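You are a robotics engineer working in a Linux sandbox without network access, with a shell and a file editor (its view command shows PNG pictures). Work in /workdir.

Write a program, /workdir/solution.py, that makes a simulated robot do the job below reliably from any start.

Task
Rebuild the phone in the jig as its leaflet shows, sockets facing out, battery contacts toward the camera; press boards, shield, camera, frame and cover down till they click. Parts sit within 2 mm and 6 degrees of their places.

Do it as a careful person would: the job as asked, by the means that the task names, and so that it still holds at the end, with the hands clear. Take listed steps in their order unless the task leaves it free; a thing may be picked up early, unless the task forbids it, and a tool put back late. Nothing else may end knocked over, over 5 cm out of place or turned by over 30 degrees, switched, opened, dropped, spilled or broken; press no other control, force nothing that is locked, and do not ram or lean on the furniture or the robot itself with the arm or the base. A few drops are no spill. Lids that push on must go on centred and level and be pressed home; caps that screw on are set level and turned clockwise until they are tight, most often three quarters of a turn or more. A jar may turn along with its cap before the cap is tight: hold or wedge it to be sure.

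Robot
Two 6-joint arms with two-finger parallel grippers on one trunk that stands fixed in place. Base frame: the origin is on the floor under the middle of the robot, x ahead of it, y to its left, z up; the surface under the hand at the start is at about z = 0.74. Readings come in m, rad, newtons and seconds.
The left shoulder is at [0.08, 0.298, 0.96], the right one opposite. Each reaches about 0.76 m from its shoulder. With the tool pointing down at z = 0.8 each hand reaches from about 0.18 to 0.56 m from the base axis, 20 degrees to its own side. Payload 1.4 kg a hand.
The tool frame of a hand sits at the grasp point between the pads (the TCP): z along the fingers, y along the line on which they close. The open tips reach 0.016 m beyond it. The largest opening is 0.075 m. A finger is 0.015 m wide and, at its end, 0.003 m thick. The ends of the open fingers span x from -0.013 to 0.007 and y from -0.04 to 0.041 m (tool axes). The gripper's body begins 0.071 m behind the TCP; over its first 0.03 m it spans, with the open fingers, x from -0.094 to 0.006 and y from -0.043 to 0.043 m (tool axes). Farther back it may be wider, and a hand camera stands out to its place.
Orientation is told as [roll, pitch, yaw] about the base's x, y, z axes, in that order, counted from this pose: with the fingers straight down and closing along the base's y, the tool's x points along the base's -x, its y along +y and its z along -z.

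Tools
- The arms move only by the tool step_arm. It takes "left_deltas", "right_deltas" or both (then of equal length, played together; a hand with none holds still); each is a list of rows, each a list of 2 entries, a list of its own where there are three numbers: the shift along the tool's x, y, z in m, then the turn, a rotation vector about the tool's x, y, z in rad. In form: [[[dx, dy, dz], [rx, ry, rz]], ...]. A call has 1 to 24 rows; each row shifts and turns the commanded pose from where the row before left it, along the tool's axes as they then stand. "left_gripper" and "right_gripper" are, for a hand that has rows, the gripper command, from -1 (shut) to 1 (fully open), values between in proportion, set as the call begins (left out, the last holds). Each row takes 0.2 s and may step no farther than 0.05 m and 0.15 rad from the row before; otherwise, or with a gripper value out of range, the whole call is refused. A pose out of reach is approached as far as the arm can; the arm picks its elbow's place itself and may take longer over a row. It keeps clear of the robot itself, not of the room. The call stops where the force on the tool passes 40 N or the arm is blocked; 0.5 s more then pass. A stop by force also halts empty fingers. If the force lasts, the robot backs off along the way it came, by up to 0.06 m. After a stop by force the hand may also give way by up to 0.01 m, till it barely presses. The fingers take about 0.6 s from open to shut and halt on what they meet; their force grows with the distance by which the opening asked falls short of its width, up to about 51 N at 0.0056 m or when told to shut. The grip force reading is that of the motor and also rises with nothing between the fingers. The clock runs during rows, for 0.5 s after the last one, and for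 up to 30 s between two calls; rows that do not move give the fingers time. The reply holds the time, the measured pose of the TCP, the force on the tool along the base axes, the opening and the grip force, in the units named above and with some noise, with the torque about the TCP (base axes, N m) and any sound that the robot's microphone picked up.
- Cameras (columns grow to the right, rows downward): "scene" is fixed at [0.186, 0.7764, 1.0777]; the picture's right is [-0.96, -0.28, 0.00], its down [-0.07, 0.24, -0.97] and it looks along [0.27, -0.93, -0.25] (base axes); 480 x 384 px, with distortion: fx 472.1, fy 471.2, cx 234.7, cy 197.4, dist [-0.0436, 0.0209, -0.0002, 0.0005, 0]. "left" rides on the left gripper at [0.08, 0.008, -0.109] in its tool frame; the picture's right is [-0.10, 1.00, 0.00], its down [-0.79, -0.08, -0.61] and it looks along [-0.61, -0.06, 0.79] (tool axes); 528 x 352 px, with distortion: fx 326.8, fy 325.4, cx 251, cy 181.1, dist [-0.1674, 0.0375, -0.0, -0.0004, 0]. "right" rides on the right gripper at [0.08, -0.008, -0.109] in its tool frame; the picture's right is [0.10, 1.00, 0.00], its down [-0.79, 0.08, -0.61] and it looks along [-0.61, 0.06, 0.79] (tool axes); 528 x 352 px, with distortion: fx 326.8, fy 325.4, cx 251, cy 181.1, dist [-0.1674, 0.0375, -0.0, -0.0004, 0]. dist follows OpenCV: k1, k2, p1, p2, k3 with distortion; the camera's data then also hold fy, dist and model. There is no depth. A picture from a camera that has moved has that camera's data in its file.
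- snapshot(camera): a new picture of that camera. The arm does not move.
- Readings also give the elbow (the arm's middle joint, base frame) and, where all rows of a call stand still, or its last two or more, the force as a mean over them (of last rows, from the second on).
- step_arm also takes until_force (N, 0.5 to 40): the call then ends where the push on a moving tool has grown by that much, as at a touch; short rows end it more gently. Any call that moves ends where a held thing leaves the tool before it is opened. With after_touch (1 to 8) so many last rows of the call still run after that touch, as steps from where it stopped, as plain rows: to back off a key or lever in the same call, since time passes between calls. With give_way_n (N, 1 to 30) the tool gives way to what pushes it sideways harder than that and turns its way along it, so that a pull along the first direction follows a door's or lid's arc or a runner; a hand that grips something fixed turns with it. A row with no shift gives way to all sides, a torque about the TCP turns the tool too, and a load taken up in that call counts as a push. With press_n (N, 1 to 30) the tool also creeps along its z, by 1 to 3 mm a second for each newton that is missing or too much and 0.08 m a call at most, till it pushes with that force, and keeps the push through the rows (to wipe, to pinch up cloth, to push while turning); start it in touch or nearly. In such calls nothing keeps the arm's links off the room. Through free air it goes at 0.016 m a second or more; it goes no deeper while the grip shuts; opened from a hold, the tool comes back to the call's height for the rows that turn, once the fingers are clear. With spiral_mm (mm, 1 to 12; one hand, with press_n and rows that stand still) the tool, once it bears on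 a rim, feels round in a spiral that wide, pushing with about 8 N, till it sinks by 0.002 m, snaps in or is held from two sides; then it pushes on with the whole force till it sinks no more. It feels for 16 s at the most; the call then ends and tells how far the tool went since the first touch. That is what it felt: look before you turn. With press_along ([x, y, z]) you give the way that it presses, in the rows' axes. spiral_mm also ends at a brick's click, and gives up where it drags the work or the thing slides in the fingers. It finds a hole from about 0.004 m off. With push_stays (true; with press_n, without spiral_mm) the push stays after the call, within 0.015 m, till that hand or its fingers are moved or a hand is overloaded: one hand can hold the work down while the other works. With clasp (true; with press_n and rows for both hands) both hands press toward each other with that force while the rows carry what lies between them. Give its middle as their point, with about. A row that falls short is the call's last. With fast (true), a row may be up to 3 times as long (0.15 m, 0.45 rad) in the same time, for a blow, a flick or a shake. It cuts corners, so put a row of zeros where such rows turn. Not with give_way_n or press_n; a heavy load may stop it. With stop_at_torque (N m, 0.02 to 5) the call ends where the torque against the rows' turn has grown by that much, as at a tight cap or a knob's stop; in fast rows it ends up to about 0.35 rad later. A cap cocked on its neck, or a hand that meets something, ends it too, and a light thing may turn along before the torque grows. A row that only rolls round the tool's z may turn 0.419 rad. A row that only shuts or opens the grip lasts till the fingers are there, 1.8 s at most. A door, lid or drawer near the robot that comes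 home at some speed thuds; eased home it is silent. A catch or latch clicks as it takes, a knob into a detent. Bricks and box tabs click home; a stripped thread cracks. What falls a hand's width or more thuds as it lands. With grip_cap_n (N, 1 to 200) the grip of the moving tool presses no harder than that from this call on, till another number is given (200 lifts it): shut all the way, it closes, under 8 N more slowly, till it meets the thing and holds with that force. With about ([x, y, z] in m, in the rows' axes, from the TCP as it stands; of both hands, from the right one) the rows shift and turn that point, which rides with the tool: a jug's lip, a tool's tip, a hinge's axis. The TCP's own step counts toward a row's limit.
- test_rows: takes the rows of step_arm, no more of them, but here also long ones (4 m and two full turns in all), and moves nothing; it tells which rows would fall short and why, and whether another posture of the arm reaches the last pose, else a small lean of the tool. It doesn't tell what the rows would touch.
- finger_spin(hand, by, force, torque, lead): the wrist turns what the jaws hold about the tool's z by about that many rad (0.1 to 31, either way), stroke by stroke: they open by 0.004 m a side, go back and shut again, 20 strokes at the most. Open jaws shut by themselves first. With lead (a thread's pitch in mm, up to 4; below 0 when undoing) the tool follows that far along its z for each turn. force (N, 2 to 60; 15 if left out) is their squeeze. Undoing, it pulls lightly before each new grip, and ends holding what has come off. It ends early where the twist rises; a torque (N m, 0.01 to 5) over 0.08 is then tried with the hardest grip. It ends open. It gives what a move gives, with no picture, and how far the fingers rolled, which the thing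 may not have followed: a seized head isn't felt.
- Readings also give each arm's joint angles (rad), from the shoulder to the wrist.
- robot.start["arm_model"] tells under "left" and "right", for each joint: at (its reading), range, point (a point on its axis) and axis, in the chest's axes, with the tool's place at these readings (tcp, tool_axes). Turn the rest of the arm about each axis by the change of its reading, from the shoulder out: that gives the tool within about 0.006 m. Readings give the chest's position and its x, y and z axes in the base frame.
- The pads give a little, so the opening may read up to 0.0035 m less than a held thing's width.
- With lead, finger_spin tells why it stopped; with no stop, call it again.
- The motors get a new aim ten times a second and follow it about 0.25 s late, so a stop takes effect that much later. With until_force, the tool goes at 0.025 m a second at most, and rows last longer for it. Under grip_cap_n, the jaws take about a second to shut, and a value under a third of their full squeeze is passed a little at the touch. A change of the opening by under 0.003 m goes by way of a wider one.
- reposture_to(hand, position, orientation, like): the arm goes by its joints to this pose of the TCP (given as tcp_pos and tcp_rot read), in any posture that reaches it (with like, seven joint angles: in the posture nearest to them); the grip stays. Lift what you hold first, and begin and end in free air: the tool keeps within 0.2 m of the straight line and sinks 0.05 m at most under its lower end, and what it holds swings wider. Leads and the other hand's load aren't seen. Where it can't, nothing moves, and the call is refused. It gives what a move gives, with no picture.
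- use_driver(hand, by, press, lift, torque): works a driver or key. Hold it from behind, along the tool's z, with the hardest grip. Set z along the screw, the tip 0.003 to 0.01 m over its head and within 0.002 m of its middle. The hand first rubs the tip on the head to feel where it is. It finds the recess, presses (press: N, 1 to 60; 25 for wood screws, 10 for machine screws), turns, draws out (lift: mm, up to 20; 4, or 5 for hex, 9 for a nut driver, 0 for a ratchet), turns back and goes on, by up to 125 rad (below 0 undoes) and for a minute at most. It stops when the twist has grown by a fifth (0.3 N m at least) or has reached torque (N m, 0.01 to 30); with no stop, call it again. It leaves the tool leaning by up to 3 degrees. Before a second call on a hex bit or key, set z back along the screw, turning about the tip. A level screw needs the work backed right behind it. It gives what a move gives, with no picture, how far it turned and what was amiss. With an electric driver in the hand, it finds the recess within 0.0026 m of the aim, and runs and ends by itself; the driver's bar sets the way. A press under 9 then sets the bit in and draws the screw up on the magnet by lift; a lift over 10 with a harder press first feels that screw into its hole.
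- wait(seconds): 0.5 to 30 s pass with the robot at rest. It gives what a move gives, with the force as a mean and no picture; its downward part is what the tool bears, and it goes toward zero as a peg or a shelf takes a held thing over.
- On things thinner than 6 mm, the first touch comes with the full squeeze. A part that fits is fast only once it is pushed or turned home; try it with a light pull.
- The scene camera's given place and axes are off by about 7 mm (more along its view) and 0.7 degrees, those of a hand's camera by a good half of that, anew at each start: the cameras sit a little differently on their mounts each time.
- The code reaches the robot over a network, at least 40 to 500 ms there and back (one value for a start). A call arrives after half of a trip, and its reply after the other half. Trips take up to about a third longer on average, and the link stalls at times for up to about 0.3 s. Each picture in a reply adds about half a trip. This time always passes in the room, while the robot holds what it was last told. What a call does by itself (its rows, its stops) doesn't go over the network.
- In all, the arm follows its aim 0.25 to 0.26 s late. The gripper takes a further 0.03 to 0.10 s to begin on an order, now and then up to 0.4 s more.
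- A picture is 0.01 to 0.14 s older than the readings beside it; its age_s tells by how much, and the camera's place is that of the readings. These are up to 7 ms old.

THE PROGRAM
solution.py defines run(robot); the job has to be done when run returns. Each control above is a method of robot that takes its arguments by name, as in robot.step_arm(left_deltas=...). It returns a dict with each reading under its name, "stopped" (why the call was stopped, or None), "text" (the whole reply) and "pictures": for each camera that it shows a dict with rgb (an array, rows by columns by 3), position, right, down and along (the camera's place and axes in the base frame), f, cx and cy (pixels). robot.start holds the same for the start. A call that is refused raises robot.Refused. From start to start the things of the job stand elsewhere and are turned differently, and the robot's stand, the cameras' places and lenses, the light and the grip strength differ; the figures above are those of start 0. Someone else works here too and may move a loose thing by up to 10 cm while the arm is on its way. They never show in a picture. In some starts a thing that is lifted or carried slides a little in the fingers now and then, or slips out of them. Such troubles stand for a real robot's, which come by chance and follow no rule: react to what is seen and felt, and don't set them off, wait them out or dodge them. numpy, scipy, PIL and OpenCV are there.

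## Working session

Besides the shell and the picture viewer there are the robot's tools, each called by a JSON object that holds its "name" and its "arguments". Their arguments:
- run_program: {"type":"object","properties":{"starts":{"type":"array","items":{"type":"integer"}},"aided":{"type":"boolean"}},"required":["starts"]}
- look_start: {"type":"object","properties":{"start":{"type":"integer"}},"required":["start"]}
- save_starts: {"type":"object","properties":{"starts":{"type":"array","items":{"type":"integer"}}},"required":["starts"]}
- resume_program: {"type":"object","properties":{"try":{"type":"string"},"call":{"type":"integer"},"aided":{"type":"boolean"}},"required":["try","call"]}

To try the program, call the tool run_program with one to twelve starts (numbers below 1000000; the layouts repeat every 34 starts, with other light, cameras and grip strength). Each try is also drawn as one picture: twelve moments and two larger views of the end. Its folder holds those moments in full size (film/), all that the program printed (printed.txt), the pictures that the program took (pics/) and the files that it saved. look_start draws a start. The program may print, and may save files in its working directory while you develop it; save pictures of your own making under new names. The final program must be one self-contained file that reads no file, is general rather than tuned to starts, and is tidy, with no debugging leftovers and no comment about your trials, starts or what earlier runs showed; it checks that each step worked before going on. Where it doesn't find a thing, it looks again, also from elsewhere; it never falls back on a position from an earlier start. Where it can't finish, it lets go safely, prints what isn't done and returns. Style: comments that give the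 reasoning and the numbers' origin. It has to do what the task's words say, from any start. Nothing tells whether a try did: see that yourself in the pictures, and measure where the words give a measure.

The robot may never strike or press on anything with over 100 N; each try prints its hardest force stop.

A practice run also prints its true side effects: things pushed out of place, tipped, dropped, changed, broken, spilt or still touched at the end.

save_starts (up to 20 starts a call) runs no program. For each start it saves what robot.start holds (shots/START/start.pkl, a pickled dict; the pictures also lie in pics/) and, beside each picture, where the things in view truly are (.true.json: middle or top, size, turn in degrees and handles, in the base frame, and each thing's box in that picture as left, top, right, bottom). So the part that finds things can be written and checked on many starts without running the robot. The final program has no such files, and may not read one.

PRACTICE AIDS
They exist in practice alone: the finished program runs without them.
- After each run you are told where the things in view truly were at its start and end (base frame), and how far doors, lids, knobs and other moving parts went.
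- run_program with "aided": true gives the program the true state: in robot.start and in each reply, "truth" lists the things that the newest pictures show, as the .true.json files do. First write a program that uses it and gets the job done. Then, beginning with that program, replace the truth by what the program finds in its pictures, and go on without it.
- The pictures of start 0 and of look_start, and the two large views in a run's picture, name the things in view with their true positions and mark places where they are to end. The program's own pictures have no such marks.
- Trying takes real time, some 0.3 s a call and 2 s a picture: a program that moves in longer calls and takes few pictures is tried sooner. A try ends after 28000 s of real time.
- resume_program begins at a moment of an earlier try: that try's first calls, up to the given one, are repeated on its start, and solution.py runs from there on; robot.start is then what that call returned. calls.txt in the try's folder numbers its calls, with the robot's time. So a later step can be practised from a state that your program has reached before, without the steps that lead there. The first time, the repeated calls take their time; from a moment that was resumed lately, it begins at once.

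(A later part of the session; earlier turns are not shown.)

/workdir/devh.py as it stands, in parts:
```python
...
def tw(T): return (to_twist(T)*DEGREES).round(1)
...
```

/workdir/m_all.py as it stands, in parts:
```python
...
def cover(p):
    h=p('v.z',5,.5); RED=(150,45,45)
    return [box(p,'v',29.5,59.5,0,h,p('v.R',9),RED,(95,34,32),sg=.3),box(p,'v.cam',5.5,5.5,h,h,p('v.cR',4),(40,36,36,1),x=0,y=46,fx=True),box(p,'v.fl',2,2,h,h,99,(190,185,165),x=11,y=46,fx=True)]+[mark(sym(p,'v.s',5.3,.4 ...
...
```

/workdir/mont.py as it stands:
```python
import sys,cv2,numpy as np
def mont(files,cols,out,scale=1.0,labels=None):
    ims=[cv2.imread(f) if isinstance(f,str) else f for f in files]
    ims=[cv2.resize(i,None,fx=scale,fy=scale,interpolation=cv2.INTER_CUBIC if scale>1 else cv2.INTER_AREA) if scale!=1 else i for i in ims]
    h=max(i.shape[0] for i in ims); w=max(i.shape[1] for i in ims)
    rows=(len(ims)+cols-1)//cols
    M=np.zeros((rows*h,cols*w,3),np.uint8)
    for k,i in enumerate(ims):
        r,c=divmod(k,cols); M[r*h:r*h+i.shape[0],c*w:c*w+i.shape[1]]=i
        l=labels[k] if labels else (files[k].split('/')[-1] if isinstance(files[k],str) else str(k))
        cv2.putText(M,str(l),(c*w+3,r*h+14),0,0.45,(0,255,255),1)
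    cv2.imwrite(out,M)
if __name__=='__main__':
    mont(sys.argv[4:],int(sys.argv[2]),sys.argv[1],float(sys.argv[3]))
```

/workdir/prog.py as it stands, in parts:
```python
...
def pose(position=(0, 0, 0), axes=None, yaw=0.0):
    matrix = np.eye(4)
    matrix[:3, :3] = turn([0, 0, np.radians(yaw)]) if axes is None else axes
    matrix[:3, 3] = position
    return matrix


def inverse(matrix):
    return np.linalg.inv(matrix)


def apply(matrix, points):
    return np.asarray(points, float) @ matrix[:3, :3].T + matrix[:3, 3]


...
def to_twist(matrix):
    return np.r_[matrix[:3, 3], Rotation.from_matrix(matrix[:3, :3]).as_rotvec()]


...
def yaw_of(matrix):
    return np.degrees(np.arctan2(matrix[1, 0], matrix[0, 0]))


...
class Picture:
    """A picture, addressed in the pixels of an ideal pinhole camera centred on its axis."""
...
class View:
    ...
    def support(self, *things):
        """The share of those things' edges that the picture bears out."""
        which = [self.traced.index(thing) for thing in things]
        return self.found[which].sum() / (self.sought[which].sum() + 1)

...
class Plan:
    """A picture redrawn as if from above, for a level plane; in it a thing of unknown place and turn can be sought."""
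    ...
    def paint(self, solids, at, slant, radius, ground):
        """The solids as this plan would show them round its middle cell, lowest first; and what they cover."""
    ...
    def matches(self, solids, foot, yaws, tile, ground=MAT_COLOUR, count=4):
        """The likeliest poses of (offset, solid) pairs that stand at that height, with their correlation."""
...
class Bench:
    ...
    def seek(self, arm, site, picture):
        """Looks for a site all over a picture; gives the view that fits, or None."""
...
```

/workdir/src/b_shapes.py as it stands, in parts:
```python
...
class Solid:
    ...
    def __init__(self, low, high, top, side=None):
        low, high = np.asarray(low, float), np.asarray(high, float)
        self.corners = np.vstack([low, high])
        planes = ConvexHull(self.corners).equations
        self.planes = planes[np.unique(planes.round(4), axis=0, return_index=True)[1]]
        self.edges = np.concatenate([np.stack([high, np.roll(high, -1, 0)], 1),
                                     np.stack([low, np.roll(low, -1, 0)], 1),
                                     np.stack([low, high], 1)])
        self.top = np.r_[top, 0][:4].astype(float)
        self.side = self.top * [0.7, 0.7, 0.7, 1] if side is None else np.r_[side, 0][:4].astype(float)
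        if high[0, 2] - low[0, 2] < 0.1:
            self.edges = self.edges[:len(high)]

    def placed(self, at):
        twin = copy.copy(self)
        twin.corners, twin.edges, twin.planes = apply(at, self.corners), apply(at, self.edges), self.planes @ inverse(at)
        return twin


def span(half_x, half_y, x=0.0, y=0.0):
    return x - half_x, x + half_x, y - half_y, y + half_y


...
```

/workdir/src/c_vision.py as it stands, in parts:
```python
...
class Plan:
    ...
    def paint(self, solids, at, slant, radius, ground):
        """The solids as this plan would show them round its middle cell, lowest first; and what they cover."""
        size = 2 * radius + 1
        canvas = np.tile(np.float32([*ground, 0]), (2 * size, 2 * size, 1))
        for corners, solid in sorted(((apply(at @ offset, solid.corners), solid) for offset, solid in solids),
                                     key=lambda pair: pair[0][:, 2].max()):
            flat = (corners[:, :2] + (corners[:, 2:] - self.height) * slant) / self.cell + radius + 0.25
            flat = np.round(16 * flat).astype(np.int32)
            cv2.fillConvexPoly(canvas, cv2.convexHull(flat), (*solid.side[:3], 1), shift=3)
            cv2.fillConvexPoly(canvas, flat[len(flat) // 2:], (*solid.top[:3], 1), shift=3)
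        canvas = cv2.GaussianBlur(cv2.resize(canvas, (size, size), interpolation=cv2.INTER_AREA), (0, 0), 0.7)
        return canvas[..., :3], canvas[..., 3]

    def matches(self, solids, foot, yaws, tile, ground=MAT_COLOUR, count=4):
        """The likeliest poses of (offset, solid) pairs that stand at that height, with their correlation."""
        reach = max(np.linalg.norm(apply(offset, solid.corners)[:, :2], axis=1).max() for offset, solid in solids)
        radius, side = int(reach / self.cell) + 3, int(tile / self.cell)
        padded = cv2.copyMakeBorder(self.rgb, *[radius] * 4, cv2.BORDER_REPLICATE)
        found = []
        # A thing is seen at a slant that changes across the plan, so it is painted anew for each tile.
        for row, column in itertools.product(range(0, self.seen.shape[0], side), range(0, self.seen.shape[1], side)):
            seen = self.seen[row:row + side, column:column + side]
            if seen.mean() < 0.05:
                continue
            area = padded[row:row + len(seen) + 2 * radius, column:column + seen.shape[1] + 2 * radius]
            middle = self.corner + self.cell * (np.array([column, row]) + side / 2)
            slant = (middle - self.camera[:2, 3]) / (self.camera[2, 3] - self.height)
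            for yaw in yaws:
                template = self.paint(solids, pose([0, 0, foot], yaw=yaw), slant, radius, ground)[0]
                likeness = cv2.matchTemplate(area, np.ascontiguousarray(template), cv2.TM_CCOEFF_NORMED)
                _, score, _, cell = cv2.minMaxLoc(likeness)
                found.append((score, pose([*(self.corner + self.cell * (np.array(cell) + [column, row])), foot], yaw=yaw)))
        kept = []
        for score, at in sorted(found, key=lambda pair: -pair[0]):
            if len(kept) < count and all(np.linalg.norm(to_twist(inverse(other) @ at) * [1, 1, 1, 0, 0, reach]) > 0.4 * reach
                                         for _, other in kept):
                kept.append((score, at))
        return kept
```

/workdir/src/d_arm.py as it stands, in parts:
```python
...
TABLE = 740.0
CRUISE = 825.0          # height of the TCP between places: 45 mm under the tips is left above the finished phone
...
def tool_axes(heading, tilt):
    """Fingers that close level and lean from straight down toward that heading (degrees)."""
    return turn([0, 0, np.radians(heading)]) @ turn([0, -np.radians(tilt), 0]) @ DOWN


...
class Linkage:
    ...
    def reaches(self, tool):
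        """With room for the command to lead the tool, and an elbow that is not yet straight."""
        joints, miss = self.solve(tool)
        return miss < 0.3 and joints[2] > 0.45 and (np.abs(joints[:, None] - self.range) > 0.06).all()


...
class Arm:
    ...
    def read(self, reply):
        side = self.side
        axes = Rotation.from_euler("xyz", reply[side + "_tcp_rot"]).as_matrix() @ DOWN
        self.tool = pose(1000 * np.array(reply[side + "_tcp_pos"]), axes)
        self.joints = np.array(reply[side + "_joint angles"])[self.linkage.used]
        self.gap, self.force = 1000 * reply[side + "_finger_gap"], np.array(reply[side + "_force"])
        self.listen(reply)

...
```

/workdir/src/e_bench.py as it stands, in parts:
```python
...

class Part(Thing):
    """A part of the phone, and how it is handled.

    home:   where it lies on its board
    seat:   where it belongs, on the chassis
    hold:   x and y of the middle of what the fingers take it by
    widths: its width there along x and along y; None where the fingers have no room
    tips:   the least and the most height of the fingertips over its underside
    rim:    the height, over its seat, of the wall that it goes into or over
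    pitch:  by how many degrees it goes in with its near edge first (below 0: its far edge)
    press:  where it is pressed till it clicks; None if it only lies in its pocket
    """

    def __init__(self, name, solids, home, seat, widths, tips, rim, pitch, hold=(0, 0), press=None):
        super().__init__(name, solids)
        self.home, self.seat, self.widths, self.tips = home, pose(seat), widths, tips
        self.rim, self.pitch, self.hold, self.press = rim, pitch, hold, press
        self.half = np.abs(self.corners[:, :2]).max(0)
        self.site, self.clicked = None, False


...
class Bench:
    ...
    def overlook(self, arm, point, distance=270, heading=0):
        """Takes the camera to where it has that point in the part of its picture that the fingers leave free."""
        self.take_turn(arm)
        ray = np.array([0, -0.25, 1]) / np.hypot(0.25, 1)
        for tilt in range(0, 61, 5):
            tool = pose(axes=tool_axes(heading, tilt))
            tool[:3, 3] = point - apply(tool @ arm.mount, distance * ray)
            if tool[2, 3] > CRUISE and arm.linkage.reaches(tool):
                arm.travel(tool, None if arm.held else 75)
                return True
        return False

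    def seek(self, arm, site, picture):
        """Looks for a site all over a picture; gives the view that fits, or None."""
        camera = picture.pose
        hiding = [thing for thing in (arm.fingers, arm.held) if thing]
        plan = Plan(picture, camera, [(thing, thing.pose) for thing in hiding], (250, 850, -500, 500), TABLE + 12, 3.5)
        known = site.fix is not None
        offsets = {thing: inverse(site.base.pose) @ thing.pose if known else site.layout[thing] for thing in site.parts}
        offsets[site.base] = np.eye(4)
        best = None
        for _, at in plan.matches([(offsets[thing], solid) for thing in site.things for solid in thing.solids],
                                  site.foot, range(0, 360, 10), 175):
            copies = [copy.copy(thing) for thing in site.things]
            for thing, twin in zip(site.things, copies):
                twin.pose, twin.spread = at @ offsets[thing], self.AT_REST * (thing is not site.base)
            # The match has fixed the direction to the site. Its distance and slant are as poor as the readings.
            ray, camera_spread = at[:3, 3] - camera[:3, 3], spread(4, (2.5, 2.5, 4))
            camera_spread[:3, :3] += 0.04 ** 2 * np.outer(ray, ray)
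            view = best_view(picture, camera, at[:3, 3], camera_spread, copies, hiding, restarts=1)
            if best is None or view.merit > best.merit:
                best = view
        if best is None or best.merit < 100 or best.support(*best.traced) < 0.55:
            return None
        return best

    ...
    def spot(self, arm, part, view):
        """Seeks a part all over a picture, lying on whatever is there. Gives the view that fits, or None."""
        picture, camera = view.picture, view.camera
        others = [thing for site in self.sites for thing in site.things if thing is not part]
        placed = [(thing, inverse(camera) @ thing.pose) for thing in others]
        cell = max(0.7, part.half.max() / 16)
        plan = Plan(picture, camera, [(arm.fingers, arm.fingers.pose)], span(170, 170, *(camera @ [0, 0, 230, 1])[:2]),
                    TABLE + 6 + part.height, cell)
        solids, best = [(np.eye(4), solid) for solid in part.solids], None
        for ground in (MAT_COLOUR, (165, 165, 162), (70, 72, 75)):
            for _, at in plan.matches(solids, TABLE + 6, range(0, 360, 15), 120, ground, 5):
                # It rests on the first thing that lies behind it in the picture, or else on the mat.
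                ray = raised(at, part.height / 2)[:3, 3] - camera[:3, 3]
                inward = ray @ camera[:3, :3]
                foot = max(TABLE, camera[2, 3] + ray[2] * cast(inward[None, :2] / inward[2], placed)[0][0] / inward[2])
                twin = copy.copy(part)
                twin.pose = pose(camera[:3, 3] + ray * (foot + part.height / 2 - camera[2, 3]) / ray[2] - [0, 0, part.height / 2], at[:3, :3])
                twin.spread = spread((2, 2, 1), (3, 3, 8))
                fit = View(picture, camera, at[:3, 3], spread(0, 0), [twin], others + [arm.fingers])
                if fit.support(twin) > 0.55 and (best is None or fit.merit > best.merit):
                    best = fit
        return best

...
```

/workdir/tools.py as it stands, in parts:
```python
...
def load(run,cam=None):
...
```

```bash
cd /workdir; grep -v '^$' runs/023_start41/printed.txt | sed -n 1,125p | cut -c1-230; ls runs/023_start41 runs/023_start41/pics | head -120
```

```text
 sight[3] left jig True (array([539., -14., 764.]), -89.0)
 sight[3] left white board True (array([531., 120., 740.]), -86.1)
 sight[3] left grey board False 
 sight[6] right grey board True (array([ 478., -167.,  740.]), -107.6)
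===== logic board
.ck 6 t=23.7 real=32
pick[6] logic board left 0 35
 look[9] l 0.2s q0.72 d [-3.5  2.  -4.3  0.8  0.5  0.1] whi0.77 log0.68 shi0.67 buz0.80 fin0.69
  creep[12] True (-0.1 3.6 9.1) (1.2 5.6 6.7) (0.5 1.6 0.7) rot [-0.   0.1  0. ]
 look[13] l 0.3s q0.66 d [ 0.9  0.3 -0.   0.   0.1  0. ] whi0.61 log0.66 shi0.79 cam0.55 buz0.84 ear0.78 fin0.71
  creep[15] True (0.2 2.5 7.7) (0.1 -0.1 1.8) (-0.4 -1.0 0.1) rot [-1.   0.1  0.4]
 look[16] l 0.2s q0.62 d [-0.1 -0.1  0.1 -0.  -0.   0. ] whi0.56 log0.58 shi0.80 cam0.59 buz0.81 ear0.66 fin0.70
 look[18] l 0.2s q0.64 d [ 0.  -0.2  0.1 -0.   0.  -0. ] whi0.57 log0.64 shi0.82 cam0.60 buz0.80 ear0.66 fin0.69
picked[19] tip [-0.  -1.1  1.1] rot [-0.7  0.1  0.4] 15.2
.ck 19 t=45.4 real=56
 look[21] l 0.2s q0.64 d [ 1.  -0.4 -2.6  0.1  0.   0.3] jig0.50 cha0.67 fin0.77 log0.80
.look[21]  edge [ 1.1  0.6 46.7  0.  -0.4 -0.2] F [-7.3  6.5 -0.7] tips [13.  12.7  1.2] 15.2
  creep[23] True (0.7 2.0 10.9) (0.6 1.1 1.5) rot [-0.1  0.2 -0. ]
 look[24] l 0.2s q0.53 d [ 0.3  0.4  0.5  0.   0.2 -0.1] jig0.47 cha0.55 fin0.78 log0.63
.look[24]  edge [ 0.4  1.5  9.3 -0.3  0.2  0. ] F [-2.4  3.2  1.4] tips [13.  12.7  1.2] 15.2
  creep[26] True (0.2 1.3 7.4) (-1.4 -0.2 -0.2) (-0.5 -0.5 -0.2) rot [-0.8  0.4  0.3]
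 look[27] l 0.2s q0.56 d [-0.2 -0.  -0.2  0.1 -0.  -0. ] jig0.50 cha0.59 fin0.72 log0.51
.look[27]  edge [-0.2 -0.2  1.8 -0.9  0.5  0.2] F [-4.3  3.5  1. ] tips [13.  12.6  1.2] 15.2
hover[27]  edge [-0.2 -0.2  1.8 -0.9  0.5  0.2] F [-4.3  3.5  1. ] tips [13.  12.6  1.2] 15.2
   [30] t=55.8  ['heard: snap']
.push[31] [0.  0.  1.5] edge [ 0.2  0.2  0.2 -0.7  0.4  0.2] F [ 1.5 -1.4  5.1] tips [13.  12.6  1.2] 15.2
rubbed[31]  edge [ 0.2  0.2  0.2 -0.7  0.4  0.2] F [ 1.5 -1.4  5.1] tips [13.  12.6  1.2] 15.2
 look[37] l 0.3s q0.61 d [-3.  -3.8 -0.5 -0.3  0.3  0.1] jig0.49 cha0.63 log0.66 fin0.69
INSPECT[37] logic board [-0.1  0.3  0.5 -0.9  0.1  0. ] sd [0.2 0.5 0.4 0.3 0.3 0.2] ['snap']
   TRUTH[37] logic board xy [-0.  0.] yaw 0.0 tilt 0 [0.768, 0.772] chassis [0.523, -0.002, 0.767] -90.0
===== shield
.ck 37 t=64.6 real=86
pick[37] shield left 0 30
 look[39] l 0.1s q0.71 d [-2.7 -1.7 -0.6 -0.1 -0.1 -0.2] whi0.69 shi0.84 fin0.72
  creep[41] True (4.7 6.8 26.2) (-1.5 -1.8 0.9) rot [-0.2 -0.2  0.1]
 look[42] l 0.2s q0.71 d [ 0.6 -1.3  1.2 -0.   0.2 -0.1] whi0.68 shi0.82 cam0.60 buz0.79 ear0.82 fin0.79
  creep[54] False (-0.1 -1.3 9.2) (0.4 0.6 6.0) (-0.2 -0.9 1.0) (-0.6 -1.6 -1.6) (0.1 0.3 -1.5) (-0.1 0.1 -1.6) (0.1 -0.0 -1.9) (-0.1 0.0 -1.6) (-0.0 -0.0 -1.4) (-0.2 0.0 -1.4) (-0.5 -0.9 -1.7) (-0.8 -2.3 -2.3) (-0.0 -0.9 0.1) rot
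 look[55] l 0.1s q0.64 d [ 0.5  2.4 -1.  -0.1  0.   0.1] whi0.61 shi0.65 cam0.55 buz0.78 ear0.79 fin0.82
  creep[60] True (-2.5 -0.3 -1.0) (-3.5 0.4 -1.0) (-1.2 -0.0 -0.6) (-1.2 -0.0 -0.8) (-1.0 -0.1 -0.7) (-0.2 1.2 -0.5) rot [ 0.1 -0.3  0.1]
 look[61] l 0.2s q0.64 d [ 0.3  1.   0.1  0.1 -0.   0. ] whi0.61 shi0.71 cam0.54 buz0.79 ear0.76 fin0.82
 look[63] l 0.2s q0.65 d [ 0.2  0.6 -0.2 -0.   0.1  0.1] whi0.63 shi0.66 cam0.57 buz0.78 ear0.75 fin0.78
picked[64] tip [-0.1  0.2  0.8] rot [ 1.2 -1.5  2. ] 19.8
.ck 64 t=89.0 real=114
 look[66] l 0.2s q0.56 d [-0.9 -0.9 -0.4 -0.  -0.  -0. ] jig0.52 cha0.57 fin0.77 shi0.76
.look[66]  edge [ 0.9 -2.1 38.3 -0.3  0.5 -0.8] F [ 0.5  0.9 -1.2] tips [-0.1 -0.8  0.8] 19.8
  creep[70] True (3.5 4.6 21.9) (-0.7 -0.6 3.4) (-2.4 -1.1 -0.9) (-1.2 -0.5 -0.6) rot [-0.   0.1  0.2]
 look[71] l 0.2s q0.49 d [-0.7 -1.6 -0.1 -0.  -0.  -0. ] jig0.51 cha0.49 fin0.71 shi0.82
.look[71]  edge [ 0.7 -1.1  8.2  0.5  0.2  0.1] F [-0.2  0.  -0.2] tips [-0.2 -0.8  0.7] 19.8
  creep[74] True (0.6 -1.0 5.1) (-0.4 -1.1 0.4) (0.6 -1.4 -0.6) (0.6 0.0 -0.1) rot [0.4 0.2 0.3]
 look[75] l 0.2s q0.48 d [-0.3 -0.6  0.4 -0.1 -0.  -0.1] jig0.37 cha0.51 fin0.69 shi0.78
.look[75]  edge [ 1.  -0.1  3.6  0.6  0.3  0.1] F [-4.   2.   0.2] tips [-0.2 -0.8  0.6] 19.8
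  creep[76] True (0.9 -0.1 0.5) (0.5 0.4 0.7) rot [0.6 0.3 0.2]
 look[77] l 0.3s q0.48 d [-0.5 -0.7 -0.1 -0.1 -0.  -0.1] jig0.37 cha0.51 fin0.70 shi0.79
.look[77]  edge [0.9 0.  3.6 0.8 0.3 0.1] F [-4.8  2.8 -0.4] tips [-0.2 -0.8  0.6] 19.8
  creep[87] True (0.9 0.1 0.6) (1.2 0.4 1.0) (1.6 0.9 0.8) (1.4 0.8 0.6) (0.5 0.2 -1.6) (0.5 0.2 -1.6) (-0.1 -0.3 -1.3) (0.0 -0.2 -1.1) (-0.1 -0.2 -1.2) (-0.1 -0.2 -1.1) (-0.4 -0.4 -0.6) rot [ 0.3  0.1 -0.1]
 look[88] l 0.3s q0.52 d [-0.3 -0.4 -0.4 -0.1 -0.1 -0.2] jig0.42 cha0.54 fin0.69 shi0.73
.look[88]  edge [-0.1 -0.5  2.1  0.3  0.1 -0.4] F [-2.6  2.1  0.2] tips [-0.2 -0.7  0.6] 19.8
hover[88]  edge [-0.1 -0.5  2.1  0.3  0.1 -0.4] F [-2.6  2.1  0.2] tips [-0.2 -0.7  0.6] 19.8
.push[92] [0.  0.  1.5] edge [ 0.3 -0.7  0.3  0.3 -0.1 -0.4] F [-0.2 -1.1  2. ] tips [-0.2 -0.7  0.6] 19.8
 look[93] l 0.3s q0.53 d [-0.3 -0.3  0.4 -0.1 -0.2 -0.1] jig0.47 cha0.55 fin0.68 shi0.81
.look[93]  edge [ 0.3 -0.2  0.8  0.5 -0.  -0.3] F [-0.2 -1.1  2. ] tips [-0.2 -0.7  0.6] 19.8
rubbed[93]  edge [ 0.3 -0.2  0.8  0.5 -0.  -0.3] F [-0.2 -1.1  2. ] tips [-0.2 -0.7  0.6] 19.8
.push[94] [0 0 3] edge [ 0.3 -0.2 -0.1  0.5 -0.  -0.3] F [-2.5  1.2  2.7] tips [-0.2 -0.7  0.6] 19.8
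   [95] t=114.8  ['heard: snap']
.push[95] [0.  0.  4.5] edge [ 0.5 -0.2 -0.6  0.5 -0.  -0.3] F [ 2.  -1.3  4.4] tips [-0.2 -0.7  0.6] 19.8
   [96] t=116.5  ['heard: pop']
the shield is not in its place
RECOVER[99] 23.7
   TRUTH[99] shield xy [-1.  -0.6] yaw 1.0 tilt 0 [0.77, 0.772] chassis [0.523, -0.002, 0.767] -90.0
SEARCH[99]
 sight[102] right jig False 
 sight[104] right jig False 
 sight[106] right jig False 
 sight[108] right jig False 
the jig is not to be seen
RECOVER[108] 23.7
   TRUTH[108] shield xy [-1.  -0.6] yaw 1.0 tilt 0 [0.77, 0.772] chassis [0.523, -0.002, 0.767] -90.0
SEARCH[108]
 sight[110] right jig False 
 sight[112] right jig False 
 sight[114] right jig False 
 sight[116] right jig False 
the jig is not to be seen
RECOVER[116] 23.7
   TRUTH[116] shield xy [-1.  -0.6] yaw 1.0 tilt 0 [0.77, 0.772] chassis [0.523, -0.002, 0.767] -90.0
SEARCH[116]
 sight[118] right jig False 
 sight[120] right jig False 
 sight[122] right jig False 
 sight[124] right jig False 
the jig is not to be seen
RECOVER[124] 23.7
   TRUTH[124] shield xy [-1.  -0.6] yaw 1.0 tilt 0 [0.77, 0.772] chassis [0.523, -0.002, 0.767] -90.0
SEARCH[124]
 sight[126] right jig False 
 sight[128] right jig False 
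 sight[130] right jig False 
 sight[132] right jig False 
the jig is not to be seen
RECOVER[132] 23.7
   TRUTH[132] shield xy [-1.  -0.6] yaw 1.0 tilt 0 [0.77, 0.772] chassis [0.523, -0.002, 0.767] -90.0
SEARCH[132]
 sight[134] right jig False 
 sight[136] right jig False 
 sight[138] right jig False 
 sight[140] right jig False 
the jig is not to be seen
RECOVER[140] 23.7
   TRUTH[140] shield xy [-1.  -0.6] yaw 1.0 tilt 0 [0.77, 0.772] chassis [0.523, -0.002, 0.767] -90.0
SEARCH[140]
 sight[142] right jig False 
 sight[144] right jig False 
 sight[146] right jig False 
 sight[148] right jig False 
the jig is not to be seen
RECOVER[148] 23.7
   TRUTH[148] shield xy [-1.  -0.6] yaw 1.0 tilt 0 [0.77, 0.772] chassis [0.523, -0.002, 0.767] -90.0
SEARCH[148]
 sight[150] right jig False 
 sight[152] right jig False 
 sight[154] right jig False 
 sight[156] right jig False 
the jig is not to be seen
RECOVER[156] 23.7
   TRUTH[156] shield xy [-1.  -0.6] yaw 1.0 tilt 0 [0.77, 0.772] chassis [0.523, -0.002, 0.767] -90.0
runs/023_start41:
calls.txt
ck_19.pkl
ck_37.pkl
ck_6.pkl
ck_64.pkl
film
film.png
pics
printed.txt
solution.py
z

runs/023_start41/pics:
000_left.json
000_left.png
000_right.json
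000_right.png
000_scene.json
000_scene.png
004_left.json
004_left.png
008_right.json
008_right.png
012_left.json
012_left.png
017_left.json
017_left.png
020_left.json
020_left.png
023_left.json
023_left.png
026_left.json
026_left.png
030_left.json
030_left.png
033_left.json
033_left.png
045_left.json
045_left.png
048_left.json
048_left.png
051_left.json
051_left.png
066_left.json
066_left.png
073_left.json
073_left.png
075_left.json
075_left.png
079_left.json
079_left.png
084_left.json
084_left.png
089_left.json
089_left.png
091_left.json
091_left.png
104_left.json
104_left.png
109_left.json
109_left.png
121_right.json
121_right.png
123_right.json
123_right.png
126_right.json
126_right.png
128_right.json
128_right.png
131_right.json
131_right.png
133_right.json
133_right.png
136_right.json
136_right.png
138_right.json
138_right.png
141_right.json
141_right.png
143_right.json
143_right.png
146_right.json
146_right.png
148_right.json
148_right.png
151_right.json
151_right.png
153_right.json
153_right.png
156_right.json
156_right.png
158_right.json
158_right.png
161_right.json
161_right.png
163_right.json
163_right.png
165_right.json
165_right.png
168_right.json
168_right.png
170_right.json
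170_right.png
172_right.json
172_right.png
175_right.json
175_right.png
177_right.json
177_right.png
179_right.json
179_right.png
182_right.json
182_right.png
184_right.json
184_right.png
186_right.json
186_right.png
189_right.json
189_right.png
```

```bash
cd /workdir; python3 mont.py v/m.png 2 1 runs/023_start41/pics/121_right.png runs/023_start41/pics/123_right.png runs/023_start41/pics/126_right.png runs/023_start41/pics/128_right.png; sed -n 85,104p runs/023_start41/calls.txt | cut -c1-260
```

```text
85 105.8 s step_arm
86 106.6 s step_arm
87 107.4 s step_arm
88 107.5 s snapshot
89 108.8 s step_arm
90 109.8 s step_arm
91 110.8 s step_arm
92 112.0 s step_arm
93 112.0 s snapshot
94 113.6 s step_arm
95 114.8 s step_arm
96 116.5 s step_arm
97 117.5 s step_arm
98 118.5 s step_arm
99 119.9 s step_arm
100 124.5 s step_arm
101 128.7 s step_arm
102 128.7 s snapshot
103 133.6 s step_arm
104 133.6 s snapshot
```

View /workdir/v/m.png

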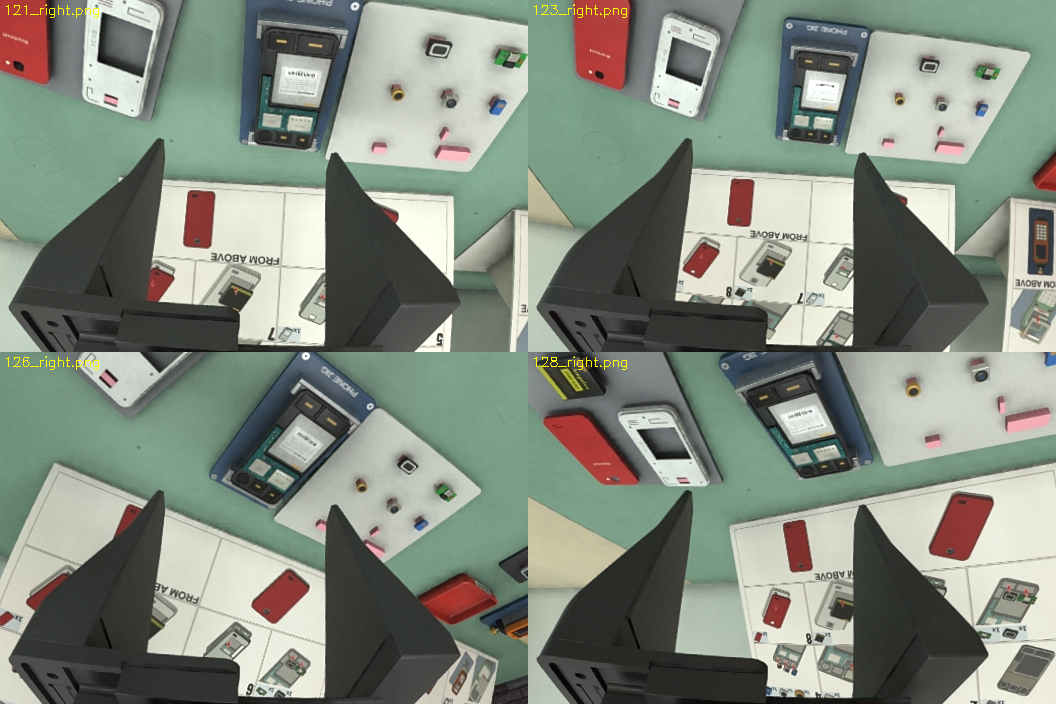

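```bash
cd /workdir; cat > t_seek.py <<'E'
import devh,pickle,json,sys,time
from devh import *
from PIL import Image
def loadpic(f):
    d=json.load(open(f+'.json')); d['rgb']=np.array(Image.open(f+'.png').convert('RGB')); return Picture(d)
if __name__=='__main__':
    n,start,J=pickle.load(open('runs/023_start41/ck_64.pkl','rb'))
    B=J.bench; arm=B.arms[1]
    bv=S.best_view
    def best_view(*a,**k):
        v=bv(*a,**k); print('   view',tw(v.first_poses[0]),'merit %.0f sup %.2f'%(v.merit,v.support(*v.traced)),[round(v.support(t),2) for t in v.traced],v.sought); return v
    S.best_view=best_view
    for k in ('121','123','126','128'):
        P=loadpic(f'runs/023_start41/pics/{k}_right'); t=time.time()
        print(k,B.seek(arm,B.jig,P) is not None,time.time()-t)
E
python3 t_seek.py
```

```text
   view [ 848.5 -353.   764.    -0.    -0.  -100. ] merit -57 sup 0.10 [np.float64(0.0), np.float64(0.14)] [ 88.9  174.48]
   view [ 848.5 -349.5  764.     0.     0.    80. ] merit -67 sup 0.06 [np.float64(0.0), np.float64(0.1)] [ 94.38 180.4 ]
   view [ 799.5 -332.   764.     0.     0.    60. ] merit -97 sup 0.01 [np.float64(0.01), np.float64(0.01)] [139.78 194.42]
   view [ 827.5 -342.5  764.    -0.    -0.  -120. ] merit -89 sup 0.03 [np.float64(0.02), np.float64(0.03)] [135.6  187.71]
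121 False 2.5253889560699463
   view [764.5 -45.  764.    0.    0.   90. ] merit -60 sup 0.13 [np.float64(0.13), np.float64(0.12)] [130.43 192.03]
   view [775.  182.5 764.    0.    0.  -70. ] merit -1 sup 0.29 [np.float64(0.29), np.float64(0.0)] [25.94  0.  ]
   view [775.  182.5 764.    0.    0.  110. ] merit -1 sup 0.29 [np.float64(0.29), np.float64(0.0)] [25.94  0.  ]
   view [799.5 -48.5 764.   -0.   -0.  -90. ] merit -56 sup 0.10 [np.float64(0.08), np.float64(0.11)] [115.46 158.74]
123 False 2.4565906524658203
   view [848.5 -24.  764.    0.    0.  -80. ] merit -12 sup 0.13 [np.float64(0.1), np.float64(0.37)] [62.9   6.77]
   view [848.5 -24.  764.    0.    0.  100. ] merit -11 sup 0.15 [np.float64(0.11), np.float64(0.4)] [60.54  6.69]
   view [848.5 256.  764.    0.    0.  -80. ] merit -49 sup 0.12 [np.float64(0.08), np.float64(0.14)] [ 92.91 160.97]
   view [848.5 256.  764.    0.    0.  100. ] merit -43 sup 0.14 [np.float64(0.1), np.float64(0.16)] [ 95.14 153.25]
126 False 2.0235095024108887
   view [848.5 154.5 764.    0.    0.   90. ] merit -40 sup 0.17 [np.float64(0.12), np.float64(0.2)] [112.76 162.04]
   view [810.  154.5 764.   -0.   -0.  -90. ] merit -48 sup 0.16 [np.float64(0.16), np.float64(0.16)] [136.02 200.27]
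   view [810. 158. 764.   0.   0.  80.] merit -58 sup 0.13 [np.float64(0.1), np.float64(0.15)] [130.22 211.85]
   view [848.5 151.  764.    0.    0.  -80. ] merit -58 sup 0.10 [np.float64(0.04), np.float64(0.15)] [119.81 169.19]
128 False 2.846086263656616
```

```bash
cd /workdir; cat > t_seek2.py <<'E'
from t_seek import *
n,start,J=pickle.load(open('runs/023_start41/ck_64.pkl','rb'))
B=J.bench; arm=B.arms[1]; site=B.jig
ims=[]
for k in ('121','123','126','128'):
    P=loadpic(f'runs/023_start41/pics/{k}_right')
    plan=Plan(P,P.pose,[(arm.fingers,arm.fingers.pose)],(250,850,-500,500),TABLE+12,3.5)
    offsets = {thing: inverse(site.base.pose) @ thing.pose for thing in site.things}
    sol=[(offsets[t],s) for t in site.things for s in t.solids]
    m=plan.matches(sol,site.foot,range(0,360,10),175,count=12)
    print(k,P.pose[:3,3].round(),[(round(s,2),*tw(a)[[0,1,5]].astype(int).tolist()) for s,a in m])
    ims.append(gam(plan.rgb,1))
t=plan.paint(sol,pose([0,0,764],yaw=-90),np.array([0.5,0]),30,MAT_COLOUR)[0]
im=np.zeros_like(ims[0]); im[:61,:61]=gam(t,1); ims.append(im)
cv2.imwrite('v/m.png',cv2.resize(np.hstack(ims),None,fx=1.6,fy=1.6))
E
python3 t_seek2.py
```

```text
121 [359. -25. 994.] [(0.66, 848, -353, -100), (0.65, 848, -349, 80), (0.63, 799, -332, 60), (0.62, 827, -342, -120), (0.56, 813, -328, -140), (0.53, 778, 165, -70), (0.53, 778, 168, 110), (0.52, 778, 182, -50), (0.52, 547, 21, 100), (0.51, 848, -59, 90), (0.51, 778, 179, 140), (0.51, 848, -342, -70)]
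123 [ 306.  -27. 1056.] [(0.56, 764, -45, 90), (0.55, 775, 182, -70), (0.55, 775, 182, 110), (0.54, 799, -48, -90), (0.52, 775, 193, 140), (0.52, 775, 193, -40), (0.52, 684, -241, -110), (0.51, 803, 200, -80), (0.51, 771, -41, 60), (0.5, 684, -241, 70), (0.5, 803, 200, 100), (0.5, 764, -52, -100)]
126 [ 402. -104. 1025.] [(0.68, 848, -24, -80), (0.68, 848, -24, 100), (0.59, 848, 256, -80), (0.59, 848, 256, 100), (0.55, 624, 497, 180), (0.55, 624, 497, 0), (0.53, 589, 28, 130), (0.53, 792, 238, -60), (0.52, 792, 238, 120), (0.52, 848, -24, -110), (0.52, 848, 245, -110), (0.52, 848, 249, 70)]
128 [329.  95. 973.] [(0.73, 848, 154, 90), (0.73, 810, 154, -90), (0.72, 810, 158, 80), (0.66, 848, 151, -80), (0.66, 771, 158, -90), (0.66, 771, 158, 90), (0.63, 848, -104, -100), (0.58, 831, -94, 80), (0.58, 806, 158, -120), (0.58, 771, 165, 60), (0.53, 848, -104, 100), (0.51, 813, -101, -120)]
```

View /workdir/v/m.png

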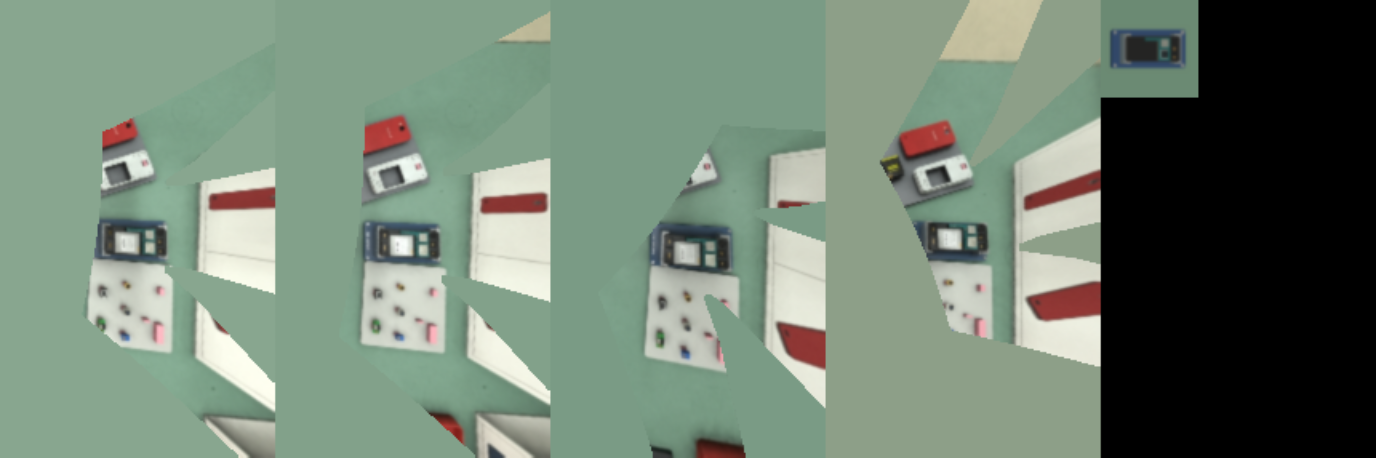

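```bash
cd /workdir; python3 - <<'E'
import json,glob,numpy as np
rows={}
for k in range(34):
    seen={}
    for f in glob.glob(f'shots/{k}/**/*.true.json',recursive=True):
        d=json.load(open(f))
        for t in (d if isinstance(d,list) else d.get('things',d)):
            seen[t['name']]=t
    rows[k]=seen
print(rows[0].keys()); print(list(rows[0].values())[0])
names=set(n for r in rows.values() for n in r)
for n in sorted(names):
    P=np.array([(r[n].get('centre') or r[n].get('middle') or r[n].get('top')) for r in rows.values() if n in r])
    print(n,len(P),P.min(0),P.max(0))
E
```

```text
dict_keys(['blue earphone socket', 'round gold buzzer motor', 'black ringer speaker', 'slim black battery', 'teal logic board', 'silver shield cover', 'square camera module', 'green port board', 'white middle frame', 'red back cover', 'white parts board', 'cracked display', 'black spares board', 'grey parts board', 'stripped grey chassis', 'red scrap tray'])
{'name': 'blue earphone socket', 'centre': [0.48, 0.293, 0.756], 'size': [0.009, 0.014, 0.005], 'yaw': -121.0, 'tilt': 0, 'foot_top_z': [0.754, 0.759], 'box': [276, 183, 285, 194]}
beige parts board 1 [0.508 0.648 0.747] [0.508 0.648 0.747]
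black ringer speaker 34 [0.358 0.02  0.756] [0.499 0.276 0.756]
black spares board 33 [0.453 0.303 0.747] [0.553 0.503 0.747]
blue earphone socket 34 [0.394 0.094 0.756] [0.572 0.345 0.756]
cracked display 33 [0.453 0.303 0.756] [0.553 0.503 0.756]
green keypad phone body 1 [0.508 0.438 0.771] [0.508 0.438 0.771]
green port board 34 [0.352 0.084 0.756] [0.524 0.339 0.756]
grey parts board 30 [ 0.39  -0.298  0.749] [ 0.569 -0.052  0.749]
new display 3 [0.532 0.438 0.776] [0.532 0.538 0.776]
orange front cover 4 [0.508 0.438 0.776] [0.508 0.538 0.776]
red back cover 34 [ 0.416 -0.343  0.755] [ 0.624 -0.094  0.755]
red scrap tray 20 [0.578 0.288 0.75 ] [0.628 0.488 0.75 ]
round gold buzzer motor 34 [ 0.406 -0.002  0.756] [0.548 0.251 0.756]
silver shield cover 34 [ 0.475 -0.001  0.753] [0.613 0.25  0.753]
slim black battery 34 [ 0.317 -0.304  0.757] [ 0.514 -0.057  0.757]
square camera module 34 [0.401 0.046 0.758] [0.55  0.298 0.758]
stripped grey chassis 31 [ 0.523 -0.102  0.767] [0.623 0.098 0.767]
teal logic board 34 [0.448 0.08  0.756] [0.615 0.326 0.756]
white key mat 9 [0.484 0.438 0.778] [0.534 0.588 0.778]
white middle frame 34 [ 0.404 -0.251  0.755] [ 0.616 -0.003  0.755]
white parts board 30 [0.416 0.037 0.747] [0.556 0.288 0.747]
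```

```bash
cd /workdir; python3 - <<'E'
import re
def sub(f,a,b,n=1):
    s=open(f).read(); assert s.count(a)>=1,(f,a); 
    if n==1: assert s.count(a)==1,(f,a,s.count(a))
    open(f,'w').write(s.replace(a,b))
B='src/b_shapes.py'; C='src/c_vision.py'; D='src/d_arm.py'; E='src/e_bench.py'; F='src/f_job.py'
sub(B,"        self.corners = np.vstack([low, high])\n","        self.corners, self.level = np.vstack([low, high]), high[0, 2]\n")
sub(B,"""self.planes @ inverse(at)
        return twin""","""self.planes @ inverse(at)
        twin.level = self.level + at[2, 3]
        return twin""")
sub(C,'''        """The solids as this plan would show them round its middle cell, lowest first; and what they cover."""
        size = 2 * radius + 1
        canvas = np.tile(np.float32([*ground, 0]), (2 * size, 2 * size, 1))
        for corners, solid in sorted(((apply(at @ offset, solid.corners), solid) for offset, solid in solids),
                                     key=lambda pair: pair[0][:, 2].max()):
''','''        """The solids as this plan would show them round its middle cell, painted from the lowest up."""
        size = 2 * radius + 1
        canvas = np.tile(np.float32(ground), (2 * size, 2 * size, 1))
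        for solid in sorted(solids, key=lambda solid: solid.level):
            corners = apply(at, solid.corners)
''')
sub(C,'''            cv2.fillConvexPoly(canvas, cv2.convexHull(flat), (*solid.side[:3], 1), shift=3)
            cv2.fillConvexPoly(canvas, flat[len(flat) // 2:], (*solid.top[:3], 1), shift=3)
        canvas = cv2.GaussianBlur(cv2.resize(canvas, (size, size), interpolation=cv2.INTER_AREA), (0, 0), 0.7)
        return canvas[..., :3], canvas[..., 3]
''','''            cv2.fillConvexPoly(canvas, cv2.convexHull(flat), solid.side[:3].tolist(), shift=3)
            cv2.fillConvexPoly(canvas, flat[len(flat) // 2:], solid.top[:3].tolist(), shift=3)
        return cv2.GaussianBlur(cv2.resize(canvas, (size, size), interpolation=cv2.INTER_AREA), (0, 0), 0.7)
''')
sub(C,'''        """The likeliest poses of (offset, solid) pairs that stand at that height, with their correlation."""
        reach = max(np.linalg.norm(apply(offset, solid.corners)[:, :2], axis=1).max() for offset, solid in solids)
''','''        """The likeliest poses of solids that stand at that height."""
        reach = max(np.linalg.norm(solid.corners[:, :2], axis=1).max() for solid in solids)
''')
sub(C,'''                template = self.paint(solids, pose([0, 0, foot], yaw=yaw), slant, radius, ground)[0]
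                likeness = cv2.matchTemplate(area, np.ascontiguousarray(template), cv2.TM_CCOEFF_NORMED)
                _, score, _, cell = cv2.minMaxLoc(likeness)
''','''                template = self.paint(solids, pose([0, 0, foot], yaw=yaw), slant, radius, ground)
                _, score, _, cell = cv2.minMaxLoc(cv2.matchTemplate(area, template, cv2.TM_CCOEFF_NORMED))
''')
sub(C,'''        for score, at in sorted(found, key=lambda pair: -pair[0]):
            if len(kept) < count and all(np.linalg.norm(to_twist(inverse(other) @ at) * [1, 1, 1, 0, 0, reach]) > 0.4 * reach
                                         for _, other in kept):
                kept.append((score, at))
''','''        for _, at in sorted(found, key=lambda pair: -pair[0]):
            if len(kept) < count and all(np.linalg.norm(to_twist(inverse(other) @ at) * [1, 1, 1, 0, 0, reach]) > 0.4 * reach
                                         for other in kept):
                kept.append(at)
''')
sub(E,'''        plan = Plan(picture, camera, [(thing, thing.pose) for thing in hiding], (250, 850, -500, 500), TABLE + 12, 3.5)
        known = site.fix is not None
        offsets = {thing: inverse(site.base.pose) @ thing.pose if known else site.layout[thing] for thing in site.parts}
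        offsets[site.base] = np.eye(4)
        best = None
        for _, at in plan.matches([(offsets[thing], solid) for thing in site.things for solid in thing.solids],
                                  site.foot, range(0, 360, 10), 175):
''','''        known = site.fix is not None
        offsets = {thing: inverse(site.base.pose) @ thing.pose if known else site.layout[thing] for thing in site.parts}
        offsets[site.base] = np.eye(4)
        solids = [solid.placed(offsets[thing]) for thing in site.things for solid in thing.solids]

        def matches(limits, yaws, count):
            plan = Plan(picture, camera, [(thing, thing.pose) for thing in hiding], limits, TABLE + 12, 3.5)
            return plan.matches(solids, site.foot, yaws, 175, count=count)

        places = matches(REACH, range(0, 360, 10), 4)
        if known:
            places += matches(span(150, 150, *site.base.pose[:2, 3]), yaw_of(site.base.pose) + np.array([-8, 0, 8]), 1)
        best = None
        for at in places:
''')
sub(E,'''        solids, best = [(np.eye(4), solid) for solid in part.solids], None
''','''        best = None
''')
sub(E,"for _, at in plan.matches(solids, TABLE + 6,","for at in plan.matches(part.solids, TABLE + 6,")
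sub(E,'''class Part(Thing):''','''REACH = (250, 775, -525, 525)       # the stretch of the table in which the arms can work


class Part(Thing):''')
sub(E,'''        ray = np.array([0, -0.25, 1]) / np.hypot(0.25, 1)
        for tilt in range(0, 61, 5):
            tool = pose(axes=tool_axes(heading, tilt))
            tool[:3, 3] = point - apply(tool @ arm.mount, distance * ray)
            if tool[2, 3] > CRUISE and arm.linkage.reaches(tool):
''','''        ray = np.array([0, -0.25, 1]) / np.hypot(0.25, 1)
        for tilt in range(0, 46, 5):
            tool = pose(axes=tool_axes(heading, tilt))
            camera = tool @ arm.mount
            sight = camera[:3, :3] @ ray
            tool[:3, 3] = point - camera[:3, 3] - sight * max(distance, (point[2] - camera[2, 3] - CRUISE) / sight[2])
            if arm.linkage.reaches(tool):
''')
E
./build.sh; python3 t_seek.py | grep -v '   view'; python3 - <<'E'
from devh import *
n,start,J=pickle.load(open('runs/023_start41/ck_64.pkl','rb'))
for arm in J.bench.arms:
  for P in ([480,0,770],[530,0,770],[570,0,770],[620,0,770],[670,0,770],[670,-100,770]):
    point=np.array(P,float); ray = np.array([0, -0.25, 1]) / np.hypot(0.25, 1)
    for tilt in range(0,46,5):
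        tool = pose(axes=tool_axes(0, tilt)); camera = tool @ arm.mount; sight = camera[:3, :3] @ ray
        d=max(150, (point[2] - camera[2, 3] - CRUISE) / sight[2])
        tool[:3, 3] = point - camera[:3, 3] - sight * d
        if arm.linkage.reaches(tool): print(arm.side,P,tilt,round(d),tool[:3,3].round(),round(np.degrees(np.arccos(-sight[2])))); break
E
```

```text
left [480, 0, 770] 10 178 [480.   0. 825.] 34
left [530, 0, 770] 20 179 [519.   1. 825.] 44
left [570, 0, 770] 30 184 [546.   1. 825.] 54
left [620, 0, 770] 35 188 [588.   1. 825.] 59
left [670, 0, 770] 45 206 [612.   2. 825.] 69
right [480, 0, 770] 10 179 [479.   1. 825.] 34
right [530, 0, 770] 20 181 [519.   1. 825.] 44
right [570, 0, 770] 30 185 [545.   1. 825.] 54
right [620, 0, 770] 35 190 [587.   1. 825.] 59
right [670, 0, 770] 45 208 [611.   0. 825.] 69
right [670, -100, 770] 35 190 [637. -99. 825.] 59Traceback (most recent call last):
  File "/workdir/t_seek.py", line 15, in <module>
    print(k,B.seek(arm,B.jig,P) is not None,time.time()-t)
            ~~~~~~^^^^^^^^^^^^^
  File "/workdir/prog.py", line 962, in seek
    solids = [solid.placed(offsets[thing]) for thing in site.things for solid in thing.solids]
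              ~~~~~~~~~~~~^^^^^^^^^^^^^^^^
  File "/workdir/prog.py", line 105, in placed
    twin.level = self.level + at[2, 3]
                 ^^^^^^^^^^
AttributeError: 'Solid' object has no attribute 'level'
```

```bash
cd /workdir; cat > solution.py <<'E'
def run(robot):
    def show(tag,r):
        print(tag,r.get('t'),r.get('left_tcp_pos'),r.get('left_force'),r.get('left_finger_gap'),[l for l in r['text'].split('\n') if 'heard' in l],
              [(t['name'][:12],t['centre'],t['yaw'],t['tilt'],t['foot_top_z']) for t in r.get('truth',[]) if 'shield' in t['name'] or 'logic' in t['name']])
    show('start',robot.start)
    show('wait',robot.wait(seconds=1))
    show('snap',robot.snapshot(camera='left'))
    z=[[[0,0,0],[0,0,0]]]*2
    show('open',robot.step_arm(left_deltas=z,left_gripper=23.3/37.5-1))
    show('wait',robot.wait(seconds=1))
    show('up',robot.step_arm(left_deltas=[[[0,0,-0.01],[0,0,0]]]*4))
    show('snap',robot.snapshot(camera='left'))
    print('\n'*3000)
E
sed -i 's/^    n,start,J=pickle.load(open(.runs\/023_start41\/ck_64.pkl.,.rb.))/    Solid.level=property(lambda s: s.__dict__.get("lv",s.corners[:,2].mean()*0+s.corners[len(s.corners)\/\/2:,2].mean()),lambda s,v: s.__dict__.update(lv=v))\n&/' t_seek.py; python3 t_seek.py | grep -v '   view'
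```

```text
121 True 3.077242374420166
123 True 3.5414865016937256
126 True 3.7307114601135254
128 True 3.395559072494507
```

{"name": "resume_program", "arguments": {"try": "023_start41", "call": 95, "aided": true}}

```text
start 41: the program ran to its end; ended at 121 s after 6 calls; force stops 0; side effects: none; picture: runs/024_start41/film.png
truly, at the start (base frame, m): blue earphone socket middle [0.509, 0.185, 0.756], turned -87.0 degrees; round gold buzzer motor middle [0.514, 0.089, 0.756], turned -87.0 degrees; black ringer speaker middle [0.467, 0.105, 0.756], turned -87.0 degrees; slim black battery middle [0.395, -0.159, 0.757], turned -19.0 degrees; teal logic board middle [0.563, 0.177, 0.756], turned -87.0 degrees; silver shield cover middle [0.584, 0.098, 0.753], turned -87.0 degrees; square camera module middle [0.512, 0.137, 0.758], turned -87.0 degrees; green port board middle [0.464, 0.168, 0.756], turned -87.0 degrees; white middle frame middle [0.507, -0.15, 0.755], turned -109.0 degrees; red back cover middle [0.475, -0.236, 0.755], turned -109.0 degrees; grey parts board middle [0.466, -0.184, 0.749], turned -109.0 degrees; cracked display middle [0.453, 0.403, 0.756], turned -90.0 degrees; stripped grey chassis middle [0.523, -0.002, 0.767], turned -90.0 degrees; black spares board middle [0.453, 0.403, 0.747], turned -90.0 degrees; white parts board middle [0.526, 0.129, 0.747], turned -87.0 degrees; red scrap tray middle [0.578, 0.388, 0.75], turned -90.0 degrees
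truly, at the end (base frame, m): blue earphone socket middle [0.509, 0.185, 0.756], turned -87.0 degrees; round gold buzzer motor middle [0.514, 0.089, 0.756], turned -87.0 degrees; black ringer speaker middle [0.467, 0.105, 0.756], turned -87.0 degrees; slim black battery middle [0.395, -0.159, 0.757], turned -19.0 degrees; teal logic board middle [0.532, -0.002, 0.77], turned -90.0 degrees; silver shield cover middle [0.546, 0.009, 0.771], turned -88.0 degrees; square camera module middle [0.512, 0.137, 0.758], turned -87.0 degrees; green port board middle [0.464, 0.168, 0.756], turned -87.0 degrees; white middle frame middle [0.507, -0.15, 0.755], turned -109.0 degrees; red back cover middle [0.475, -0.236, 0.755], turned -109.0 degrees; stripped grey chassis middle [0.523, -0.002, 0.767], turned -90.0 degrees; white parts board middle [0.526, 0.129, 0.747], turned -87.0 degrees; grey parts board middle [0.466, -0.184, 0.749], turned -109.0 degrees; phone rebuild leaflet middle [0.765, 0.022, 0.873], turned -85.0 degrees; red scrap tray middle [0.578, 0.388, 0.75], turned -90.0 degrees
```

```bash
cd /workdir; grep -v '^$' runs/024_start41/printed.txt | cut -c1-330
```

```text
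start 114.8 [0.544, 0.0061, 0.7904] [1.1, -0.9, 4.6] 0.0198 ['heard: snap'] [('teal logic b', [0.532, -0.002, 0.77], -90.0, 0, [0.768, 0.773]), ('silver shiel', [0.546, 0.009, 0.771], -88.0, 2, [0.769, 0.773])]
wait 116.3 [0.544, 0.0061, 0.7904] [2.0, -1.4, 4.7] 0.0198 [] [('teal logic b', [0.532, -0.002, 0.77], -90.0, 0, [0.768, 0.773]), ('silver shiel', [0.546, 0.009, 0.771], -88.0, 2, [0.769, 0.773])]
snap None None None None [] [('teal logic b', [0.532, -0.002, 0.77], -90.0, 0, [0.768, 0.773]), ('silver shiel', [0.546, 0.009, 0.771], -88.0, 2, [0.769, 0.773])]
open 117.5 [0.5438, 0.0052, 0.7907] [-0.3, 0.4, 3.1] 0.0237 [] [('teal logic b', [0.532, -0.002, 0.77], -90.0, 0, [0.768, 0.773]), ('silver shiel', [0.546, 0.009, 0.771], -88.0, 0, [0.77, 0.773])]
wait 119.0 [0.5438, 0.0053, 0.7906] [-0.5, 0.6, 3.2] 0.0237 [] [('teal logic b', [0.532, -0.002, 0.77], -90.0, 0, [0.768, 0.773]), ('silver shiel', [0.546, 0.009, 0.771], -88.0, 0, [0.77, 0.773])]
up 120.4 [0.5097, 0.0187, 0.7913] [4.0, -3.3, -2.4] 0.0237 [] [('teal logic b', [0.532, -0.002, 0.77], -90.0, 0, [0.768, 0.772]), ('silver shiel', [0.546, 0.009, 0.771], -88.0, 0, [0.77, 0.773])]
snap None None None None [] [('teal logic b', [0.532, -0.002, 0.77], -90.0, 0, [0.768, 0.772]), ('silver shiel', [0.546, 0.009, 0.771], -88.0, 0, [0.77, 0.773])]
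```

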